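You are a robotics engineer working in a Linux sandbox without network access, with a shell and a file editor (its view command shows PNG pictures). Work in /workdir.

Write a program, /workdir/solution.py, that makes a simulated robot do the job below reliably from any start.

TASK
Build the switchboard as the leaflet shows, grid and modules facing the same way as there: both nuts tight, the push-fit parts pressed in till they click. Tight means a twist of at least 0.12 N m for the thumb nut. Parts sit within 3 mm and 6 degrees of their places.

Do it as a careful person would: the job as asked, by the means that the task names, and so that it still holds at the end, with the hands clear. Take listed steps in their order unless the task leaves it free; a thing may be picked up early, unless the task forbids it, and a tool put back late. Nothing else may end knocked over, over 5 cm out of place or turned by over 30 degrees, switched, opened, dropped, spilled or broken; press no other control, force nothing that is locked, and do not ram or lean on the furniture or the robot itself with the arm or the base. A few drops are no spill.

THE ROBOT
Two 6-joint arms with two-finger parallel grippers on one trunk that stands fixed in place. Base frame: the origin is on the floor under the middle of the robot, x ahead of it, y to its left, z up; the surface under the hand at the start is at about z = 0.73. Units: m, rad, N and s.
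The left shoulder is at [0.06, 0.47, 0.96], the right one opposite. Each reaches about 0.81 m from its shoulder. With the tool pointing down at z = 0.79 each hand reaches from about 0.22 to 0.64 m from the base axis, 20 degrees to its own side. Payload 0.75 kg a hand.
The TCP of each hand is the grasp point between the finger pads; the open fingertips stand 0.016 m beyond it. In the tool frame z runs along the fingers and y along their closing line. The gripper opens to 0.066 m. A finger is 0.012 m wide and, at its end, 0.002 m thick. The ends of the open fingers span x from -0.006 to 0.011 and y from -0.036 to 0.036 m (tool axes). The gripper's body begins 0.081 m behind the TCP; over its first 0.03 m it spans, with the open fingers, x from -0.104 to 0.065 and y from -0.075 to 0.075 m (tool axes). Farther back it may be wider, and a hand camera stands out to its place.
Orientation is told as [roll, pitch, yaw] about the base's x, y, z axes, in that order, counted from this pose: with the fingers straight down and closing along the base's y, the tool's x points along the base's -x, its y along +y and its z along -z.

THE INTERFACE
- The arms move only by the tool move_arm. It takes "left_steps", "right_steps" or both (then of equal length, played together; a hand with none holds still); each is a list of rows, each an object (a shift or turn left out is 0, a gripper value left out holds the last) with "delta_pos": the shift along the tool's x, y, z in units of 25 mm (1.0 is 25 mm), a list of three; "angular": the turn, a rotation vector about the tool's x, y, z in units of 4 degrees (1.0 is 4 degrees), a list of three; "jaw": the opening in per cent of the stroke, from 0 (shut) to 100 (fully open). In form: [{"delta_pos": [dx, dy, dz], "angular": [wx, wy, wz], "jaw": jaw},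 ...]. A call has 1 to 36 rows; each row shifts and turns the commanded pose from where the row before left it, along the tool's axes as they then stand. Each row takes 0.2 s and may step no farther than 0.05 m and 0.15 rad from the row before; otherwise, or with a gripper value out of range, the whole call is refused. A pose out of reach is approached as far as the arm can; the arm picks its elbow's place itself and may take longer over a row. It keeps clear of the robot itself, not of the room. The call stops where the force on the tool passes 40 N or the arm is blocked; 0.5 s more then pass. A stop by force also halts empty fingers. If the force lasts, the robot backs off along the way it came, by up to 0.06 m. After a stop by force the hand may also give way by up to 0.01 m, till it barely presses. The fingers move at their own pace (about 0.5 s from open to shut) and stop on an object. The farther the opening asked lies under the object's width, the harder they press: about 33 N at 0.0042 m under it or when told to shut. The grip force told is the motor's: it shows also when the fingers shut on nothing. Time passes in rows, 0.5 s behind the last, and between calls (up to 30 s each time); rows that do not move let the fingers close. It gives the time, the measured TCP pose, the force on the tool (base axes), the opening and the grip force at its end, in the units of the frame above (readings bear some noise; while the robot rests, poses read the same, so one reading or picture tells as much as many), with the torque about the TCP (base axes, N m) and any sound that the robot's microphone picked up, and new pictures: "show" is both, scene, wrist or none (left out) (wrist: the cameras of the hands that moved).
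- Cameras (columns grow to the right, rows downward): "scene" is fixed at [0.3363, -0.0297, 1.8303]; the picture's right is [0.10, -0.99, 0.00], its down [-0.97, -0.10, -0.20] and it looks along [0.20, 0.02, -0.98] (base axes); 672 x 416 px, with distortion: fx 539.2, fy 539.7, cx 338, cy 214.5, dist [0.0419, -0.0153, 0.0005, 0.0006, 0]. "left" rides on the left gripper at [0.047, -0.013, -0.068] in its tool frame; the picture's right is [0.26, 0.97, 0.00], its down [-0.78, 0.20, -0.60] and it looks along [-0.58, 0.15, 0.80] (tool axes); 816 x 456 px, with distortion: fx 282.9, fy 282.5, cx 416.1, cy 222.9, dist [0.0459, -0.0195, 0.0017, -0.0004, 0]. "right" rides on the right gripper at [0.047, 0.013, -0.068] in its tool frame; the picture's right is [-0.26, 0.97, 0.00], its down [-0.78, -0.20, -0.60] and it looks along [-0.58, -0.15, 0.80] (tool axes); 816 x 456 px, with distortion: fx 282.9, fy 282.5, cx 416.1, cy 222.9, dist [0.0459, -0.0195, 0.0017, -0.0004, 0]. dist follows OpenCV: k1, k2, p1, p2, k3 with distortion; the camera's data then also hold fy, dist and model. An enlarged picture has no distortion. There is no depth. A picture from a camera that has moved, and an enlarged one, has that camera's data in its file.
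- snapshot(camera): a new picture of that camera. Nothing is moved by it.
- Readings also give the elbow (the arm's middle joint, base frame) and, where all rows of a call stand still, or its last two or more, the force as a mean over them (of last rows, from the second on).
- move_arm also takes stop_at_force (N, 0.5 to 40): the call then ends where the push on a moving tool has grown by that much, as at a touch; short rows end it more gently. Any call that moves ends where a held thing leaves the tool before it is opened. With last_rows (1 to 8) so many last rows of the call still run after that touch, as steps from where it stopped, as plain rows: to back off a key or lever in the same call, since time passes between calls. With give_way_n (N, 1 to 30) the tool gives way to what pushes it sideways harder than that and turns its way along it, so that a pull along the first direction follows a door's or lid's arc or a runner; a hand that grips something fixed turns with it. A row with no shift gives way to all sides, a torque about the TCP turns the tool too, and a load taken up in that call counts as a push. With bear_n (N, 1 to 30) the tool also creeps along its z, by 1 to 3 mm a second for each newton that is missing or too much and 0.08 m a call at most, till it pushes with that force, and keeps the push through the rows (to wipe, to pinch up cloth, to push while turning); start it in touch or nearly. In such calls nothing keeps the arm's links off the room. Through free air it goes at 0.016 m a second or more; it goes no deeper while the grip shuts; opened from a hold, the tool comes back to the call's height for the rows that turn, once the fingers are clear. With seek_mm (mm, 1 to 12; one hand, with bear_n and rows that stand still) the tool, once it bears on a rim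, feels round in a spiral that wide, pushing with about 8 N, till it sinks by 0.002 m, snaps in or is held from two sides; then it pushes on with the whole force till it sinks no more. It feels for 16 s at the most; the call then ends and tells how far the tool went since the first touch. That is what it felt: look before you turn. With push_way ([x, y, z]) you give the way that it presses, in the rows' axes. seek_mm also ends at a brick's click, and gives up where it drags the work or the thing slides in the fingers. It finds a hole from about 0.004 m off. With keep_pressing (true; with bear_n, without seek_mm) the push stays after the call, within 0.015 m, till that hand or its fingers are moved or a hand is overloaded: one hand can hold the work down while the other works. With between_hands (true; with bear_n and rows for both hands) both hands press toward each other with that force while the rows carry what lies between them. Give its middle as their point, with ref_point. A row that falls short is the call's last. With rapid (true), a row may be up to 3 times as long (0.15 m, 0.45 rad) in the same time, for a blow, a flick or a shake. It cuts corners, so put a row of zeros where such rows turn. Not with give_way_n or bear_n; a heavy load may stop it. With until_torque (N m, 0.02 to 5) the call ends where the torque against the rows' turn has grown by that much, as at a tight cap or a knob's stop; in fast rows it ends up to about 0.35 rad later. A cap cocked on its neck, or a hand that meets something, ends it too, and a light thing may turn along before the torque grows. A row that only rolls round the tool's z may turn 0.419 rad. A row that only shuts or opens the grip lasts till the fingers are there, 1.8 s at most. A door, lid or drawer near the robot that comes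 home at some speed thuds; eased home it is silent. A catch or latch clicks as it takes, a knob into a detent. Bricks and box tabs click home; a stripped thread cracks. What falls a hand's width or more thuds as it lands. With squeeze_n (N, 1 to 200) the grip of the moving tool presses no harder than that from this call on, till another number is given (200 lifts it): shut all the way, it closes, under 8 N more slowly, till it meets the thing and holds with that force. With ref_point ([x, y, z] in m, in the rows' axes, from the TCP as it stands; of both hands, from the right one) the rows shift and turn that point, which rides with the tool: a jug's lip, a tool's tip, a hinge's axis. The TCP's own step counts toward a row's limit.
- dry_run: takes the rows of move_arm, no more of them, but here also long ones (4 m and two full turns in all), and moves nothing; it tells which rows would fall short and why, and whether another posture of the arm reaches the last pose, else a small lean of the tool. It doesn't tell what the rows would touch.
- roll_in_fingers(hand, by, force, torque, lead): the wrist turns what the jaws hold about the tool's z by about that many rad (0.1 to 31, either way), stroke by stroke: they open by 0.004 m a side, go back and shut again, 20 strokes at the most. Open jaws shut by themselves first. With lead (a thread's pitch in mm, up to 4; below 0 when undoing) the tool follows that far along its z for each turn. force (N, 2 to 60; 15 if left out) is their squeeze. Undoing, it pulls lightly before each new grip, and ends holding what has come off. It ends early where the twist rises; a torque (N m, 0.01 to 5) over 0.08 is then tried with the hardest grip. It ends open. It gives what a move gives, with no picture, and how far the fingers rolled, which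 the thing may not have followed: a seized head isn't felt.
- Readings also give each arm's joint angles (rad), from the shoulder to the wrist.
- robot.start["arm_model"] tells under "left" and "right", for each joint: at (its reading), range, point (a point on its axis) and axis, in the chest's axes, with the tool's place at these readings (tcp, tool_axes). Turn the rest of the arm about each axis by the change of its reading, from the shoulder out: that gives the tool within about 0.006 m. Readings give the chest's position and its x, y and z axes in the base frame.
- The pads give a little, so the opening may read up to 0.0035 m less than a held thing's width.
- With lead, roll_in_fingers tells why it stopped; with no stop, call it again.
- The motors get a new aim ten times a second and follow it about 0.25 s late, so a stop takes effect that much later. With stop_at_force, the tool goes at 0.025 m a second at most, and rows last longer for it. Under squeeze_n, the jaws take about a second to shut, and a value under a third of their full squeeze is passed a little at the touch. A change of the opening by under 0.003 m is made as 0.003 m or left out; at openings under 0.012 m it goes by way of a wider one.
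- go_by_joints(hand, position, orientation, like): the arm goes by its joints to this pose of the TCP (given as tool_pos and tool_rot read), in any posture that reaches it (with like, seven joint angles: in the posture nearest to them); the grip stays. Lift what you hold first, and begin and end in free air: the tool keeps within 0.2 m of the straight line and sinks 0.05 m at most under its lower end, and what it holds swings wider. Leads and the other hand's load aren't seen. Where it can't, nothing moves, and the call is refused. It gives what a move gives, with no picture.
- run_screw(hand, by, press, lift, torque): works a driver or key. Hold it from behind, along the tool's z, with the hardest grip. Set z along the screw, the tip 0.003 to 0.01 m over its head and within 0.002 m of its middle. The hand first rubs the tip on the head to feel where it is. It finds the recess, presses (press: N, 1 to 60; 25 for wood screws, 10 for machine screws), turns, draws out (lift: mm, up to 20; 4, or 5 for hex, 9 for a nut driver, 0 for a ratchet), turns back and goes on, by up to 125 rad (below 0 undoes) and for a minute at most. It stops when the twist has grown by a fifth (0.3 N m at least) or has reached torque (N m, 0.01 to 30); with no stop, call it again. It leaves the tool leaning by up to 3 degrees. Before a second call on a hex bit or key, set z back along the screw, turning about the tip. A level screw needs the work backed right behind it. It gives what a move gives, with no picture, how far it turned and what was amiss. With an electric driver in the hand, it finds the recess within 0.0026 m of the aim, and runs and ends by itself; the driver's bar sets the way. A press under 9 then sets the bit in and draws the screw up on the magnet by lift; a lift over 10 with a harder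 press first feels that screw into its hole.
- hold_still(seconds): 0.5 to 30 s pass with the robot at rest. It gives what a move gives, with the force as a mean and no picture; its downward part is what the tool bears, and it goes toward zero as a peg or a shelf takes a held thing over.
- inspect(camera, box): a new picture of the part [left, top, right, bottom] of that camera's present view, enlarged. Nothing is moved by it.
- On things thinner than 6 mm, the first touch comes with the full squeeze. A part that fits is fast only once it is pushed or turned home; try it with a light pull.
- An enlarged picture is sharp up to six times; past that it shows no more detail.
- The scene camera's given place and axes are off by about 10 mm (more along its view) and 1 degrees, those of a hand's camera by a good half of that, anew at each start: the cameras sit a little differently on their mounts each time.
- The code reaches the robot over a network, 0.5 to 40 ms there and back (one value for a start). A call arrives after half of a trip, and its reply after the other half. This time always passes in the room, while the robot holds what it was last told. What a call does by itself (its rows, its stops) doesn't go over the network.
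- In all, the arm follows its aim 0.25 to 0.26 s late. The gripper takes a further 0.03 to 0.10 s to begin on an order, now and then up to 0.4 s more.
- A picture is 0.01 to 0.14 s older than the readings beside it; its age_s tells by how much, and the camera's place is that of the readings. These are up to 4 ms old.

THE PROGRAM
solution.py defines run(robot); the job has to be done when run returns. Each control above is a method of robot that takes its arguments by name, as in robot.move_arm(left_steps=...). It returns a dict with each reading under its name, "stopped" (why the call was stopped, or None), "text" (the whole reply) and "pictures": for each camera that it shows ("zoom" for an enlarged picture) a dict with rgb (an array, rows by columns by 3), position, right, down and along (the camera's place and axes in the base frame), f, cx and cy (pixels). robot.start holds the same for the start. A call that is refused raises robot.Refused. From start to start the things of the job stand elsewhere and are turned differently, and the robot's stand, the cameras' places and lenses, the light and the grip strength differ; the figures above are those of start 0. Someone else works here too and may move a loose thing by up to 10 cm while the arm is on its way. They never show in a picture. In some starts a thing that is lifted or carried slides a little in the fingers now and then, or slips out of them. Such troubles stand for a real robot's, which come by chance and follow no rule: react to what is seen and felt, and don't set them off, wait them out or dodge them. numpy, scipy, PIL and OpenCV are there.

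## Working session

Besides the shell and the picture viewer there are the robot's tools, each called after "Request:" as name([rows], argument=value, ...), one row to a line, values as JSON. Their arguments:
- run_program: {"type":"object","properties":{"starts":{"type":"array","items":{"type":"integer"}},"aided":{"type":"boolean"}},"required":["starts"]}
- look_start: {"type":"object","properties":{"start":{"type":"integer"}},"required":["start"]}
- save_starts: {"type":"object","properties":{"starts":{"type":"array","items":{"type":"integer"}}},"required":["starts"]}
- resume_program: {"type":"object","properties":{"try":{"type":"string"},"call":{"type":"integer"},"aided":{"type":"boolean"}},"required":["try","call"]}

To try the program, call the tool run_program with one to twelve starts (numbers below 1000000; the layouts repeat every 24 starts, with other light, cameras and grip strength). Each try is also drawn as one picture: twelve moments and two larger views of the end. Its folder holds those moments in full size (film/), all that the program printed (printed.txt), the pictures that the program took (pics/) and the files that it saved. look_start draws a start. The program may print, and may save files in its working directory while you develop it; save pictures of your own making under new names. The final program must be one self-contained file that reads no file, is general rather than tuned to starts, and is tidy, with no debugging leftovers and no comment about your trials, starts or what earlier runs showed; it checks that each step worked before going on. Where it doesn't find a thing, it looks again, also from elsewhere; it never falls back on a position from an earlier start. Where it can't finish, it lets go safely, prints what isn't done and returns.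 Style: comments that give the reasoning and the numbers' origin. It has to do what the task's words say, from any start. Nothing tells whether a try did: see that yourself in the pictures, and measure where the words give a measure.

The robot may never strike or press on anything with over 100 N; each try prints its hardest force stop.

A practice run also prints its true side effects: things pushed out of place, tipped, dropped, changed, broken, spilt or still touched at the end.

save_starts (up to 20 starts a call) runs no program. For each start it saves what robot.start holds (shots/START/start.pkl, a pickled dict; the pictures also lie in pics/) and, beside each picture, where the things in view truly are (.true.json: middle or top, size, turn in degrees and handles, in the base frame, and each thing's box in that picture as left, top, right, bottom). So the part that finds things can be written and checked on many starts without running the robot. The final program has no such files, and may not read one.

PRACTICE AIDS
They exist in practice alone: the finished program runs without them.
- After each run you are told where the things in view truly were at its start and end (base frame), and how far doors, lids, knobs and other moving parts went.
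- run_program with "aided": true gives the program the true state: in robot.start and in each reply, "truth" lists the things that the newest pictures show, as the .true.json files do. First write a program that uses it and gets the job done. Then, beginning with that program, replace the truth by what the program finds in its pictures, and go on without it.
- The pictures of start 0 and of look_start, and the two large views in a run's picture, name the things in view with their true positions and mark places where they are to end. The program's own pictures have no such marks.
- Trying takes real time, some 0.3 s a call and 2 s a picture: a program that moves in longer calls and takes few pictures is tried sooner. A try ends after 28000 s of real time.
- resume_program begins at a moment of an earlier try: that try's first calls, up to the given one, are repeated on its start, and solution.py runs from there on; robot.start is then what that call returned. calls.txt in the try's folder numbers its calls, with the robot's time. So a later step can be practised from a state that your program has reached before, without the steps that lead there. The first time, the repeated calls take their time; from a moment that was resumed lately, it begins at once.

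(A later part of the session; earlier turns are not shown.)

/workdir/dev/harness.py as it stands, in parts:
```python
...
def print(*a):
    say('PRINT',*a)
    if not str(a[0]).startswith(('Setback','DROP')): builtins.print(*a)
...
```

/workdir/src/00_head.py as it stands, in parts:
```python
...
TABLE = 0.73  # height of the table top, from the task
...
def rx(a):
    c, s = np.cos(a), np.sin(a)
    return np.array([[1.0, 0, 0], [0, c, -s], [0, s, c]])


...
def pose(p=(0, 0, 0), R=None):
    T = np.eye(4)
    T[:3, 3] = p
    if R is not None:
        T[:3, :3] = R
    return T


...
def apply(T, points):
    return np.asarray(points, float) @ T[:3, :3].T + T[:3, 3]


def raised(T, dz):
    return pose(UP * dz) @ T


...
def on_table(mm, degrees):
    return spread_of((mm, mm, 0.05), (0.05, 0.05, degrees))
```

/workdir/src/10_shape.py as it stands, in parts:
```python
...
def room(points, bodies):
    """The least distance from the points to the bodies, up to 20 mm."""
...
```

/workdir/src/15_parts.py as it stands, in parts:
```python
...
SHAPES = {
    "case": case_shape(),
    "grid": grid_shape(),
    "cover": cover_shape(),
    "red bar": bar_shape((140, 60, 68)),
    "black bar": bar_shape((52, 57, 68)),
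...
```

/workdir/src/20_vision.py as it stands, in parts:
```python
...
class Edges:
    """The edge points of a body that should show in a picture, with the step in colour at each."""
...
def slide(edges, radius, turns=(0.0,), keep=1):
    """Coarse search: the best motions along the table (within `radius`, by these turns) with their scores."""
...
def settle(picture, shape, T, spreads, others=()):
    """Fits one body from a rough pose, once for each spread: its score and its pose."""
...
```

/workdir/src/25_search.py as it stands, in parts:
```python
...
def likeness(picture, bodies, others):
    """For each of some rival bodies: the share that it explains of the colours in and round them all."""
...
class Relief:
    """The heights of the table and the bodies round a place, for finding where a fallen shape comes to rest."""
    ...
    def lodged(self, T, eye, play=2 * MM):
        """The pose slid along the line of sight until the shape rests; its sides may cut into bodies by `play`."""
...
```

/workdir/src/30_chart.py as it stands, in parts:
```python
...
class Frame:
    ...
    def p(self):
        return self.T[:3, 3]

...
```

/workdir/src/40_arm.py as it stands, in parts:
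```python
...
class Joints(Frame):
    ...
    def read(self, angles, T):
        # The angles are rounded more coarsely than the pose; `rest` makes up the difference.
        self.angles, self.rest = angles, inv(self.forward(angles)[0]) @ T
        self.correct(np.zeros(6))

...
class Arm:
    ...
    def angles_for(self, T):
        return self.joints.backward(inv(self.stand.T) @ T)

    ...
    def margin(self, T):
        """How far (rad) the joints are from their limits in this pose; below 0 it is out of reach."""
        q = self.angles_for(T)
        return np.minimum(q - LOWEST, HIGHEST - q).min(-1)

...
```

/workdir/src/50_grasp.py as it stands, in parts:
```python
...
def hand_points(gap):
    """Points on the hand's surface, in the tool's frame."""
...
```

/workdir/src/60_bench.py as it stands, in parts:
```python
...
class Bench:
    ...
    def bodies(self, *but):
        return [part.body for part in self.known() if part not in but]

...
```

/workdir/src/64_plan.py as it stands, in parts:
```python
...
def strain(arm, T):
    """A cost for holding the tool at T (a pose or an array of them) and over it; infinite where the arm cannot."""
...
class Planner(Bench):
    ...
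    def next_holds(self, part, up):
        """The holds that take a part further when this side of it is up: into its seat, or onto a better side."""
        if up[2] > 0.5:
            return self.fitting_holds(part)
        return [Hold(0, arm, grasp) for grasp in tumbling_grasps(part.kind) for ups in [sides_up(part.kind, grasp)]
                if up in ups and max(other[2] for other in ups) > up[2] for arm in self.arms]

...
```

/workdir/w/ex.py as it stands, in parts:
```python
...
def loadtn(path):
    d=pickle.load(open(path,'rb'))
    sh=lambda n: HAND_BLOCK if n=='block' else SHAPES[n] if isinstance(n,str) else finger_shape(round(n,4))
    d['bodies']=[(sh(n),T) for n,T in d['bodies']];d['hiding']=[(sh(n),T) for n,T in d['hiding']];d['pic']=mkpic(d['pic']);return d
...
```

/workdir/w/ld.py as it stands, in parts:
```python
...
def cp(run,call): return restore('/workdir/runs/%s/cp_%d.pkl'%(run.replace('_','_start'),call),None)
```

View /workdir/w/a.png

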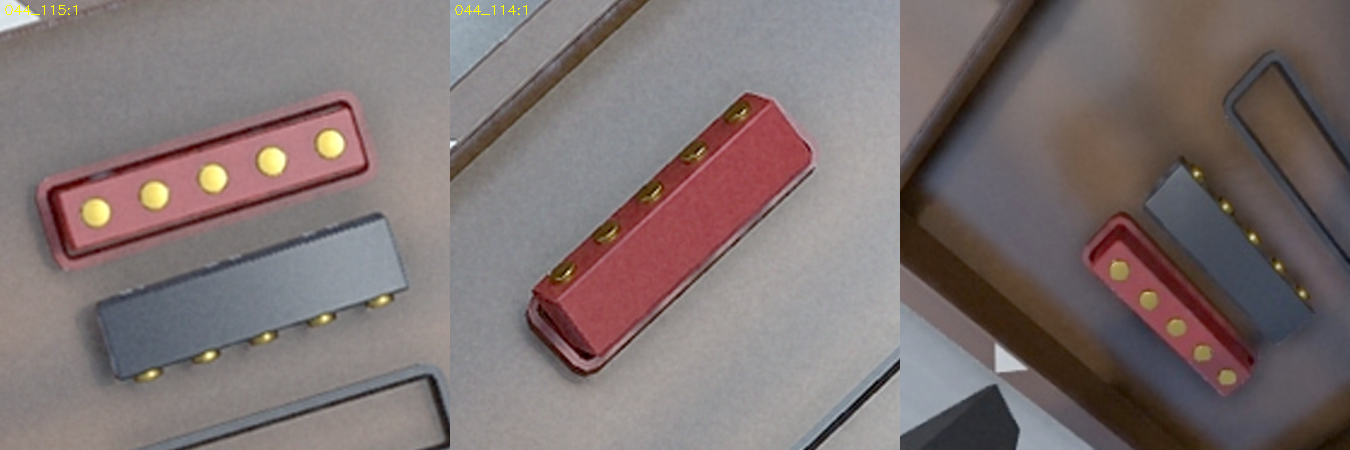

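```bash
cd /workdir && cat > w/t.py <<'E'
import sys;sys.argv=sys.argv[:1]
exec(open('/workdir/w/ex.py').read())
for r,c in ('044_110',1673),('044_110',1783),('044_109',1726),('044_109',1784):
    J=cp(r,c);p=[q for q in J.parts if q.kind=='knob'][0];B=J.bodies(p)
    print(r,c,np.round(p.T[:3,[0,2,3]].T,2).tolist())
    for h in J.next_holds(p,(1.,0.,0.)):
        T=p.T@h.grasp.T;P=apply(T,hand_points(h.grasp.opening))
        if h.arm.margin(T)>-.1: print('   ',h.arm.side,'margin %.2f up %.2f strain %.1f room %.1f low %.1f'%(h.arm.margin(T),h.arm.margin(raised(T,.06)),strain(h.arm,T),room(P,B)*1e3,(P[:,2].min()-TABLE)*1e3),h.arm.angles_for(T))
for f in sorted(glob.glob('/workdir/runs/044_start115/tn_*'))[:2]:
    d=loadtn(f);sh=SHAPES['black bar'];print(f[-14:],d['place'],d['truth'][:1],d['pic'].eye)
J=cp('044_115',337);d=loadtn(sorted(glob.glob('/workdir/runs/044_start115/tn_*'))[0]);pic=d['pic']
rel=Relief(sh,d['place'],d['bodies']);c=J.case.p+(.003,-.002,.016)
R=J.case.T[:3,:3]@rx(np.pi/2);T=pose(c-R@sh.middle,R)
print('lodged',apply(rel.lodged(T,pic.eye),sh.middle)*1e3,c*1e3)
s,T=settle(pic,sh,T,[on_table(3,5),on_table(1,1)],d['bodies']);print(s,apply(T,sh.middle)*1e3,likeness(pic,[(sh,T)],d['bodies']),[round(s,2) for s,_ in slide(Edges(pic,sh,T,d['bodies']),.004)])
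E
OMP_NUM_THREADS=1 python w/t.py 2>&1 | sed 's/  */ /g' | cut -c1-250
```

```text
044_110 1673 [[-0.01, 0.01, 1.0], [-0.55, 0.84, -0.02], [0.43, -0.23, 0.74]]
 right margin 0.27 up 0.41 strain 0.7 room -0.7 low 6.0 [ 0.97 0.91 1.49 -0.87 1.33 2.45]
 right margin 0.33 up 0.47 strain 0.5 room 4.0 low 8.7 [ 0.94 0.85 1.55 -0.8 1.23 2.4 ]
 right margin 0.39 up 0.53 strain 0.4 room 8.0 low 9.2 [ 0.9 0.79 1.59 -0.71 1.12 2.32]
 right margin 0.38 up 0.52 strain 0.2 room -9.3 low 9.2 [ 0.91 0.8 1.58 -0.71 1.13 -0.81]
 right margin 0.32 up 0.46 strain 0.2 room -10.3 low 0.6 [ 0.95 0.86 1.53 -0.79 1.23 -0.74]
 right margin 0.25 up 0.39 strain 0.6 room -9.9 low -20.0 [ 0.98 0.93 1.48 -0.86 1.34 -0.68]
044_110 1783 [[-0.03, 0.02, 1.0], [-0.88, 0.48, -0.03], [0.52, -0.18, 0.74]]
 right margin 0.26 up 0.33 strain 0.9 room -5.2 low 3.9 [ 0.91 0.92 1.51 -1.22 1.03 2.27]
 right margin 0.31 up 0.45 strain 0.6 room -0.4 low 8.4 [ 0.88 0.87 1.51 -1.09 0.94 2.14]
 right margin 0.35 up 0.48 strain 0.5 room -0.0 low 8.8 [ 0.83 0.83 1.5 -0.93 0.88 1.98]
 right margin 0.34 up 0.47 strain 0.3 room -8.7 low 8.8 [ 0.84 0.84 1.5 -0.94 0.88 -1.14]
 right margin 0.30 up 0.44 strain 0.4 room -9.3 low -2.5 [ 0.89 0.88 1.51 -1.09 0.94 -0.98]
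 right margin 0.25 up 0.33 strain 0.8 room -11.0 low -23.0 [ 0.92 0.93 1.5 -1.22 1.03 -0.85]
044_109 1726 [[-0.01, 0.02, 1.0], [-0.55, 0.83, -0.03], [0.41, -0.22, 0.74]]
 right margin 0.29 up 0.44 strain 0.6 room 0.4 low 5.1 [ 0.99 0.89 1.56 -0.86 1.32 2.49]
 right margin 0.36 up 0.50 strain 0.5 room 3.6 low 8.6 [ 0.95 0.82 1.61 -0.8 1.21 2.43]
 right margin 0.42 up 0.56 strain 0.4 room 7.5 low 9.1 [ 0.91 0.76 1.66 -0.72 1.1 2.36]
 right margin 0.41 up 0.55 strain 0.2 room -10.6 low 9.1 [ 0.92 0.77 1.65 -0.72 1.1 -0.77]
 right margin 0.34 up 0.49 strain 0.2 room -11.0 low -0.8 [ 0.96 0.84 1.6 -0.79 1.21 -0.7 ]
 right margin 0.27 up 0.42 strain 0.4 room -10.4 low -21.4 [ 1. 0.91 1.54 -0.86 1.32 -0.65]
044_109 1784 [[0.0, -0.0, 1.0], [0.02, 1.0, 0.0], [0.37, -0.23, 0.74]]
 right margin 0.17 up 0.30 strain 1.2 room -3.5 low 7.9 [ 0.92 1.01 1.26 -0.48 1.67 2.67]
 right margin 0.26 up 0.33 strain 0.6 room -0.4 low 8.8 [ 0.9 0.92 1.37 -0.43 1.53 2.66]
 right margin 0.31 up 0.35 strain 0.4 room 4.8 low 9.2 [ 0.87 0.83 1.48 -0.39 1.38 2.64]
 right margin 0.33 up 0.45 strain 0.1 room -6.4 low 9.2 [ 0.88 0.85 1.45 -0.39 1.39 -0.49]
 right margin 0.24 up 0.37 strain 0.4 room -7.7 low 3.7 [ 0.9 0.94 1.34 -0.43 1.53 -0.48]
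 right margin 0.15 up 0.28 strain 1.0 room -8.9 low -16.9 [ 0.92 1.03 1.22 -0.48 1.68 -0.47]
/tn_0329_1.pkl [0.36 0.01 0.74] [{'name': 'black terminal bar', 'centre': [0.359, 0.004, 0.746], 'size': [0.06, 0.012, 0.016], 'yaw': -90.0, 'tilt': 90, 'foot_top_z': [0.74, 0.752]}] [0.38 0.11 1.81]
lodged [353.82 -1.07 745.91] [353.82 -1.07 745.97]
0.8426487271658067 [353.68 0.5 745.97] [0.41] [0.55]
```

```bash
cd /workdir && ls && wc -l src/*.py && diff <(cat src/*.py) w/good043.py | wc -l && cat mk.sh && cat w/late.py
```

```text
dev
ds.sh
mk.sh
o.sh
pics
ps.sh
rs.sh
runs
sel.sh
shots
solution.py
src
start0
w
   125 src/00_head.py
   120 src/10_shape.py
   120 src/15_parts.py
   259 src/20_vision.py
   200 src/25_search.py
    93 src/30_chart.py
   243 src/40_arm.py
    82 src/50_grasp.py
   252 src/60_bench.py
   167 src/64_plan.py
   144 src/68_hands.py
   267 src/70_build.py
    10 src/90_run.py
  2082 total
119
#!/bin/bash
# usage: mk.sh experiment.py
cat src/*.py dev/draw.py dev/harness.py $1 > solution.py && python -m py_compile solution.py && rm -rf __pycache__

_insert=Builder.insert
def insert(J,arm,part):
    k=part.kind;n=DEV.dropped.count(k)
    if n<(3 if k=='cover' else 1) and DEV.rng.random()<DEV.odds.get(k,.12):
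        s=([12,5,1.2][n] if k=='cover' else DEV.rng.choice([1.5,6,12]))
        d=np.r_[DEV.rng.normal(size=2)*s*MM,0];a=DEV.rng.normal()*s*.4*DEG
        facing=min(turns_of(k,np.eye(4)),key=lambda F:strain(arm,J.home_of(part)@F@inv(part.local)))
        J.travel(arm,pose(d)@raised(J.home_of(part),(HEIGHTS[k][0]+30)*MM)@pose(R=rz(a))@facing@inv(part.local))
        J.regard(arm,part)
        arm.grip(arm.gap+.008);arm.rest();arm.grip(0);DEV.dropped.append(k);J.setbacks=0
        print('DROP',k,np.round(d[:2]*1e3),round(a/DEG));raise Setback(f"the {k} slipped out of the fingers")
    return _insert(J,arm,part)
Builder.insert=insert
def main(robot):
    DEV.rng=np.random.default_rng(int(abs(robot.start['left_tool_pos'][0]*1e4+robot.start['pictures']['scene']['f']*100)))
    DEV.odds={'grid':.5,'cover':1,'nut':.3,'knob':.5,'red bar':.25,'black bar':.25};DEV.dropped=[]
    J=DEV.job=Builder(robot);J.prepare();J.build();J.retire();print('left to do',len(J.to_do))
```

```bash
cd /workdir && cat src/00_head.py src/10_shape.py src/15_parts.py
```

```text
"""Builds the switchboard in the leaflet's order: terminal bars, grid, thumb nuts, modules, cover, knob.

The sockets leave half a millimetre of play, while the arms' readings and the cameras' given places are off
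by several. So the program keeps a chart of all poses and errors, and corrects it with every picture by
fitting models of the parts and the fingers to their edges. A held part is lined up with its socket in one
and the same picture, and pressed until its click is heard; a nut is turned until the wrist feels its torque.

Before each move the whole table is surveyed anew. What has been shifted or has slipped out of the fingers
is looked for, set upright and taken again.
"""
import collections
import functools
import itertools

import cv2
import numpy as np
from scipy.linalg import block_diag
from scipy.spatial import ConvexHull, cKDTree
from scipy.spatial.transform import Rotation

MM = 0.001
DEG = np.pi / 180
TABLE = 0.73  # height of the table top, from the task
UP = np.array([0.0, 0.0, 1.0])
AXES = np.kron(np.eye(3), [[1], [-1]]) + 0.0


# --------------------------------------------------------------------------------------
# Poses are 4 x 4 matrices; a twist is (shift, rotation vector) about a named point.
# --------------------------------------------------------------------------------------

def turn(vector):
    return cv2.Rodrigues(np.asarray(vector, float))[0]


def turn_of(R):
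    return Rotation.from_matrix(R[:3, :3]).as_rotvec()


def rx(a):
    c, s = np.cos(a), np.sin(a)
    return np.array([[1.0, 0, 0], [0, c, -s], [0, s, c]])


def ry(a):
    c, s = np.cos(a), np.sin(a)
    return np.array([[c, 0, s], [0, 1.0, 0], [-s, 0, c]])


def rz(a):
    c, s = np.cos(a), np.sin(a)
    return np.array([[c, -s, 0], [s, c, 0], [0, 0, 1.0]])


def pose(p=(0, 0, 0), R=None):
    T = np.eye(4)
    T[:3, 3] = p
    if R is not None:
        T[:3, :3] = R
    return T


def inv(T):
    return pose(-T[:3, :3].T @ T[:3, 3], T[:3, :3].T)


def apply(T, points):
    return np.asarray(points, float) @ T[:3, :3].T + T[:3, 3]


def raised(T, dz):
    return pose(UP * dz) @ T


def twist_pose(twist, about):
    R = turn(twist[3:])
    return pose(about + twist[:3] - R @ about, R)


def twist_of(D, about):
    return np.r_[apply(D, about) - about, turn_of(D)]


def yaw_of(T):
    return np.arctan2(T[1, 0] - T[0, 1], T[0, 0] + T[1, 1])


def tilt_of(T):
    return np.arccos(np.clip(T[2, 2], -1, 1))


def wrap(angle, period=2 * np.pi):
    return (angle + period / 2) % period - period / 2


def norm(v):
    return np.linalg.norm(v, axis=-1)


def unit(v):
    return v / np.maximum(norm(v), 1e-12)[..., None]


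def spread_of(mm, degrees):
    """A twist's standard deviations, each given for all three axes or axis by axis."""
    return np.r_[np.ones(3) * mm * MM, np.ones(3) * degrees * DEG]


def lattice(low, high, pace):
    return np.array(list(itertools.product(*[np.linspace(a, b, int(np.ceil((b - a) / pace)) + 1) for a, b in zip(low, high)])))


def flat(T):
    """The pose of a part that stands on the table under T."""
    return pose((T[0, 3], T[1, 3], TABLE), rz(yaw_of(T)))


def stands(T):
    return tilt_of(T) < 3 * DEG and T[2, 3] < TABLE + 2 * MM


def on_table(mm, degrees):
    return spread_of((mm, mm, 0.05), (0.05, 0.05, degrees))


# --------------------------------------------------------------------------------------
# Shapes: unions of convex solids that can be ray-cast and whose edges can be looked for.
# --------------------------------------------------------------------------------------

class Solid:
    """A convex solid. `lines` are its straight edges, `rings` its round ones."""

    def __init__(self, corners, colour, lines=(), rings=()):
        self.corners = np.array(corners, float) * MM
        self.planes = np.unique(ConvexHull(self.corners).equations.round(7), axis=0)
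        self.colour = colour
        self.lines = np.array(lines, float).reshape(-1, 2, 3) * MM
        self.rings = np.array(rings, float).reshape(-1, 4) * MM


def prism(outline, z0, z1, colour):
    top = [(x, y, z1) for x, y in outline]
    return Solid(top + [(x, y, z0) for x, y in outline], colour, list(zip(top, top[1:] + top[:1])))


def box(x, y, wide, deep, z0, z1, colour, bevel=0.0, corner=0.0):
    """A rounded edge shows 0.29 of its radius inside of both its faces."""
    def ring(z, inset):
        return [(x + a * (wide / 2 - inset), y + b * (deep / 2 - inset), z)
                for a, b in ((-1, -1), (1, -1), (1, 1), (-1, 1))]
    cut = 0.29 * bevel
    lines = list(zip(ring(z0, 0.29 * corner), ring(z1, 0.29 * corner)))
    for level in ring(z0 + cut, cut), ring(z1 - cut, cut):
        lines += zip(level, level[1:] + level[:1])
    return Solid(ring(z0, 0) + ring(z1, 0), colour, lines)


def cylinder(x, y, across, z0, z1, colour, bevel=0.0, taper=0.0):
    angles = np.arange(16) * np.pi / 8
    r0, r1, cut = across / 2, (across - taper) / 2, 0.29 * bevel
    corners = [(x + r * np.cos(a), y + r * np.sin(a), z) for a in angles for z, r in ((z0, r0), (z1, r1))]
    rings = [(x, y, z1 - cut, r1 - cut)] + ([(x, y, z0 + cut, r0 - cut)] if z1 - z0 > 0.5 else [])
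    solid = Solid(corners, colour, rings=rings)
    solid.barrel = np.array([x, y, z0 + bevel, z1 - bevel, r0, r1]) * MM
    return solid


class Shape:
    def __init__(self, solids, spacing):
        self.solids = solids
        self.planes = np.vstack([s.planes for s in solids])
        self.first = np.cumsum([0] + [len(s.planes) for s in solids])[:-1]
        self.owner = np.repeat(np.arange(len(solids)), [len(s.planes) for s in solids])
        self.colours = np.array([s.colour for s in solids], float)
        corners = np.vstack([s.corners for s in solids])
        self.low, self.high = corners.min(0), corners.max(0)
        self.middle = (self.low + self.high) / 2
        self.radius = norm(corners - self.middle).max()
        self.hull = corners[ConvexHull(corners).vertices]
        self.spacing = spacing * MM
        self.barrels = [s.barrel for s in solids if len(s.rings) == 2 and s.barrel[3] - s.barrel[2] > 3 * MM]
        points, ways = [np.zeros((0, 3))], [np.zeros((0, 3))]
        for solid in solids:
            for a, b in solid.lines:
                length = norm(b - a)
                if length > 2.6 * MM:
                    n = max(2, round(length / self.spacing + 0.01))
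                    rim = min(0.25, 1.0 * MM / length)  # corners are rounded: keep off them
                    share = rim + (1 - 2 * rim) * (np.arange(n) + 0.5) / n
                    points.append(a + np.outer(share, b - a))
                    ways.append(np.tile((b - a) / length, (n, 1)))
            for x, y, z, r in solid.rings:
                n = max(8, round(2 * np.pi * r / min(self.spacing, 2 * MM)))
                c, s = np.cos(np.arange(n) * 2 * np.pi / n), np.sin(np.arange(n) * 2 * np.pi / n)
                points.append(np.c_[x + r * c, y + r * s, np.full(n, z)])
                ways.append(np.c_[-s, c, np.zeros(n)])
        self.points, self.ways = np.vstack(points), np.vstack(ways)

    def edges(self, eye):
        """Edge points with their directions; a cylinder's outline depends on the eye."""
        points, ways = [self.points], [self.ways]
        for x, y, z0, z1, r0, r1 in self.barrels:
            away = eye[:2] - (x, y)
            spread = np.arccos(min(1.0, r0 / max(norm(away), 1e-9)))
            n = max(2, round((z1 - z0) / min(self.spacing, 2 * MM)))
            z, r = np.linspace((z0, r0), (z1, r1), 2 * n + 1)[1::2].T
            for a in np.arctan2(away[1], away[0]) + np.array([-spread, spread]):
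                points.append(np.c_[x + r * np.cos(a), y + r * np.sin(a), z])
                ways.append(np.tile(UP, (n, 1)))
        return np.vstack(points), np.vstack(ways)

    def cast(self, eye, rays):
        """Distance, colour and normal where each ray first meets the shape."""
        slope = rays @ self.planes[:, :3].T
        slope[np.abs(slope) < 1e-9] = 1e-9
        t = -(self.planes[:, :3] @ eye + self.planes[:, 3]) / slope
        entries = np.where(slope < 0, t, -np.inf)
        enter = np.maximum.reduceat(entries, self.first, axis=1)
        leave = np.minimum.reduceat(np.where(slope > 0, t, np.inf), self.first, axis=1)
        enter[(enter > leave) | (enter < 0)] = np.inf
        solid = enter.argmin(1)
        face = np.where(self.owner == solid[:, None], entries, -np.inf).argmax(1)
        return enter.min(1), self.colours[solid], self.planes[face, :3]

    def lying(self, up):
        """The pose in which the shape lies on the origin with this direction of its own pointing up."""
        R = ry(-np.arctan2(np.hypot(*up[:2]), up[2])) @ rz(-np.arctan2(up[1], up[0]))
        return pose(-np.r_[R[:2] @ self.middle, (self.hull @ R[2]).min()], R)

    def distance(self, points):
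        """How far each point is outside the shape at least; below 0 inside."""
        beyond = points @ self.planes[:, :3].T + self.planes[:, 3]
        return np.maximum.reduceat(beyond, self.first, axis=1).min(1)


def room(points, bodies):
    """The least distance from the points to the bodies, up to 20 mm."""
    least = 20 * MM
    for shape, T in bodies:
        near = points[norm(points - apply(T, shape.middle)) < shape.radius + least]
        if len(near):
            least = min(least, shape.distance(apply(inv(T), near)).min())
    return least


# --------------------------------------------------------------------------------------
# The parts, measured in enlarged pictures (mm). Each stands on z = 0, and +y is the way
# that is up in the leaflet: where the triangles, the earth pin and the red marks point.
# --------------------------------------------------------------------------------------

# Colours as the cameras give them in middling light; only their ratios matter.
TABLE_GREY, WHITE, DARK, BLACK = (128, 138, 151), (178, 186, 196), (64, 70, 85), (38, 42, 49)
RED, BRASS, WOOD, BROWN = (158, 52, 62), (180, 150, 60), (100, 78, 76), (115, 85, 75)
SLATE, TEAL, STEEL = (62, 70, 88), (47, 96, 120), (160, 170, 195)
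# Other looks of some: the wood as it mirrors nothing, glossy things as they mirror a lamp, the table in a shadow.
LOOKS = [(WOOD, (48, 32, 20)), (WOOD, (190, 180, 190)), (BROWN, (140, 120, 115)), (DARK, (96, 104, 120)),
         (TABLE_GREY, (80, 92, 112))]

RIM, PLATE, STUD = 36, 4, 86  # the case's height, the grid's thickness, a stud's distance from the middle
LARGE, BARS = ("case", "grid", "cover"), ("red bar", "black bar")
WIDE, ROUND = ("outlet", "regulator"), ("nut", "knob")
TWO_WAY = (*BARS, "pilot", "fuse", "cover")  # these look the same both ways round
FACING = rz(-90 * DEG)  # as in the leaflet, seen from the robot
# The leaflet's modules in its order, with the middles of their windows in the grid.
WINDOWS = [("outlet", -24.67, -35), ("outlet", 24.67, -35), ("regulator", 25.75, 35),
           ("switch", -37, 35), ("switch", -11.25, 35), ("switch", -62.75, -35), ("switch", 62.75, -35),
           ("pilot", -62.75, 35), ("fuse", 62.75, 35)]
MODULES = {kind for kind, _, _ in WINDOWS}
# The leaflet's steps: each part with its seat in the case's frame.
STEPS = [(kind, pose(np.array(place) * MM)) for kind, *place in [
    ("red bar", 0, 28, 10), ("black bar", 0, -28, 10), ("grid", 0, 0, RIM),
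    ("nut", STUD, 0, RIM + PLATE), ("nut", -STUD, 0, RIM + PLATE), *[(*window, 28) for window in WINDOWS],
    ("cover", 0, 0, RIM), ("knob", 25.75, 35, 58)]]


def triangles(y, z):
    return [prism([(x - 6.4, y), (x + 6.4, y), (x, y + 8.4)], z, z + 0.2, WHITE) for x in (-30, 30)]


def case_shape():
    solids = [box(0, 0, 204, 152, 0, 10, WOOD)] + triangles(66.7, RIM)
    for side, colour in (1, RED), (-1, BLACK):
        solids += [box(side * 91, 0, 22, 152, 0, RIM, WOOD, 0.5, 0.5), box(0, side * 71, 160, 10, 0, RIM, WOOD, 0.5, 0.5),
                   cylinder(side * STUD, 0, 4.5, RIM, 51, STEEL)]
        for wall in -1, 1:
            solids += [box(wall * 32.25, side * 28, 2.5, 14, 10, 16.5, colour),
                       box(0, side * 28 + wall * 8.25, 62, 2.5, 10, 16.5, colour)]
    return Shape(solids, 4)


def grid_shape():
    solids = [box(0, 0, 194.5, 28, 0, PLATE, SLATE), box(0, 0, 100, 14, PLATE, 14, SLATE, 0.8, 0.8)] + triangles(60, PLATE)
    for side in -1, 1:
        ends = sorted([-97.25, 97.25] + [x + way * (21.5 if kind in WIDE else 10.25)
                                         for kind, x, y in WINDOWS for way in (-1, 1) if y * side > 0])
        solids += [box((a + b) / 2, side * 35, b - a, 42, 0, PLATE, SLATE) for a, b in zip(ends[::2], ends[1::2])]
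        solids += [box(0, side * 63.5, 194.5, 15, 0, PLATE, SLATE),
                   cylinder(side * STUD, 0, 6.6, PLATE - 0.1, PLATE + 0.05, BLACK)]
    return Shape(solids, 4)


def cover_shape():
    strips, skirt = [box(0, 0, 150, 24.4, 20, 22, TEAL)], []
    for side in -1, 1:
        strips += [box(0, side * 66.3, 150, 17, 20, 22, TEAL), box(side * 87.9, 0, 25.8, 149.6, 20, 22, TEAL, 0, 3)]
        skirt += [box(side * 99.55, 0, 2.5, 149.6, 0, 20, TEAL, 0, 3), box(0, side * 73.55, 196.6, 2.5, 0, 20, TEAL)]
    # The shadows under the strips are darker than the cover, so they count as part of it.
    shadows = [Solid(strip.corners / MM * (1, 1, 0.01), BLACK) for strip in strips]
    return Shape(strips + skirt + shadows, 4)


def bar_shape(colour):
    return Shape([box(0, 0, 60, 12, 0, 15.3, colour, 0.5, 0.5)]
                 + [cylinder(12 * k, 0, 5.5, 15.3, 16.5, BRASS, 0.4) for k in range(-2, 3)], 2)


def knob_shape():
    cap = Solid([rz(k * np.pi / 8) @ (r, 0, z) for k in range(16) for r, z in ((11.8, 12.6), (10, 14))], BROWN)
    # The glossy side mirrors the table, so it looks as bright as the top and only the outline is of use.
    side = cylinder(0, 0, 24.9, 0, 12.6, (150, 115, 100), 0.3, taper=1.3)
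    return Shape([cap, side, cylinder(0, 0, 8, -0.05, 0.05, (60, 45, 35))], 1.5)


def module_shape(wide, *marks):
    return Shape([box(0, 0, wide, 44.2, 12, 30, WHITE, 0.5, 1.5), box(0, 0, wide - 3.2, 41.2, 0, 12, DARK, 0.5, 1), *marks], 2)


def dot(x, y, across):
    return cylinder(x, y, across, 30, 30.1, BLACK)


@functools.lru_cache(maxsize=64)
def finger_shape(gap):
    """The two fingers in the tool's frame; only their outlines near the tips are looked for."""
    solids = []
    for side in -1, 1:
        def section(z, low, high, inner, outer):
            return [(x, side * (gap / MM / 2 + y), z) for x, y in ((low, inner), (high, inner), (high, outer), (low, outer))]
        tip, waist = section(16.1, -1.15, 8.77, 0.05, 2.02), section(-30, -17.34, 18.19, 4.42, 21.53)
        solids.append(Solid(tip + waist, BLACK, list(zip(tip, waist))[:3] + [tip[:2]]))
        solids.append(Solid(waist + section(-44, -22, 22, 4.4, 28) + section(-70, -22, 30, 4.4, 34), BLACK))
    return Shape(solids, 1.5)


SHAPES = {
    "case": case_shape(),
    "grid": grid_shape(),
    "cover": cover_shape(),
    "red bar": bar_shape((140, 60, 68)),
    "black bar": bar_shape((52, 57, 68)),
    "nut": Shape([cylinder(0, 0, 15.8, 0, 10.85, BRASS, 0.6)]
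                 + [cylinder(0, 0, 7.1, z - 0.05, z + 0.05, (70, 58, 25)) for z in (0, 10.85)], 1.2),
    "knob": knob_shape(),
    "outlet": module_shape(45, dot(0, 11.1, 7.5), dot(-9.5, -7.9, 5.5), dot(9.5, -7.9, 5.5)),
    "regulator": module_shape(45, cylinder(0, 0, 6, 30, 38, (135, 148, 175), 0.8),
                              *[dot(17.5 * np.sin(k * 55 * DEG), 17.5 * np.cos(k * 55 * DEG), 2.1 + 0.4 * k)
                                for k in range(-2, 3)]),
    "switch": module_shape(22.8, box(0, 13.7, 8, 3.9, 33.9, 34.3, RED),
                           Solid([(8.5 * a, 18 * b, z) for a in (-1, 1) for b in (-1, 1)
                                  for z in (30, 32.2 + 1.6 * b)], WHITE)),
    "pilot": module_shape(22.8, box(0, 0, 13.4, 25.7, 30, 32, RED, 0.5)),
    "fuse": module_shape(22.8, box(0, 0, 13.6, 30, 30, 33, BLACK, 0.5)),
}
```

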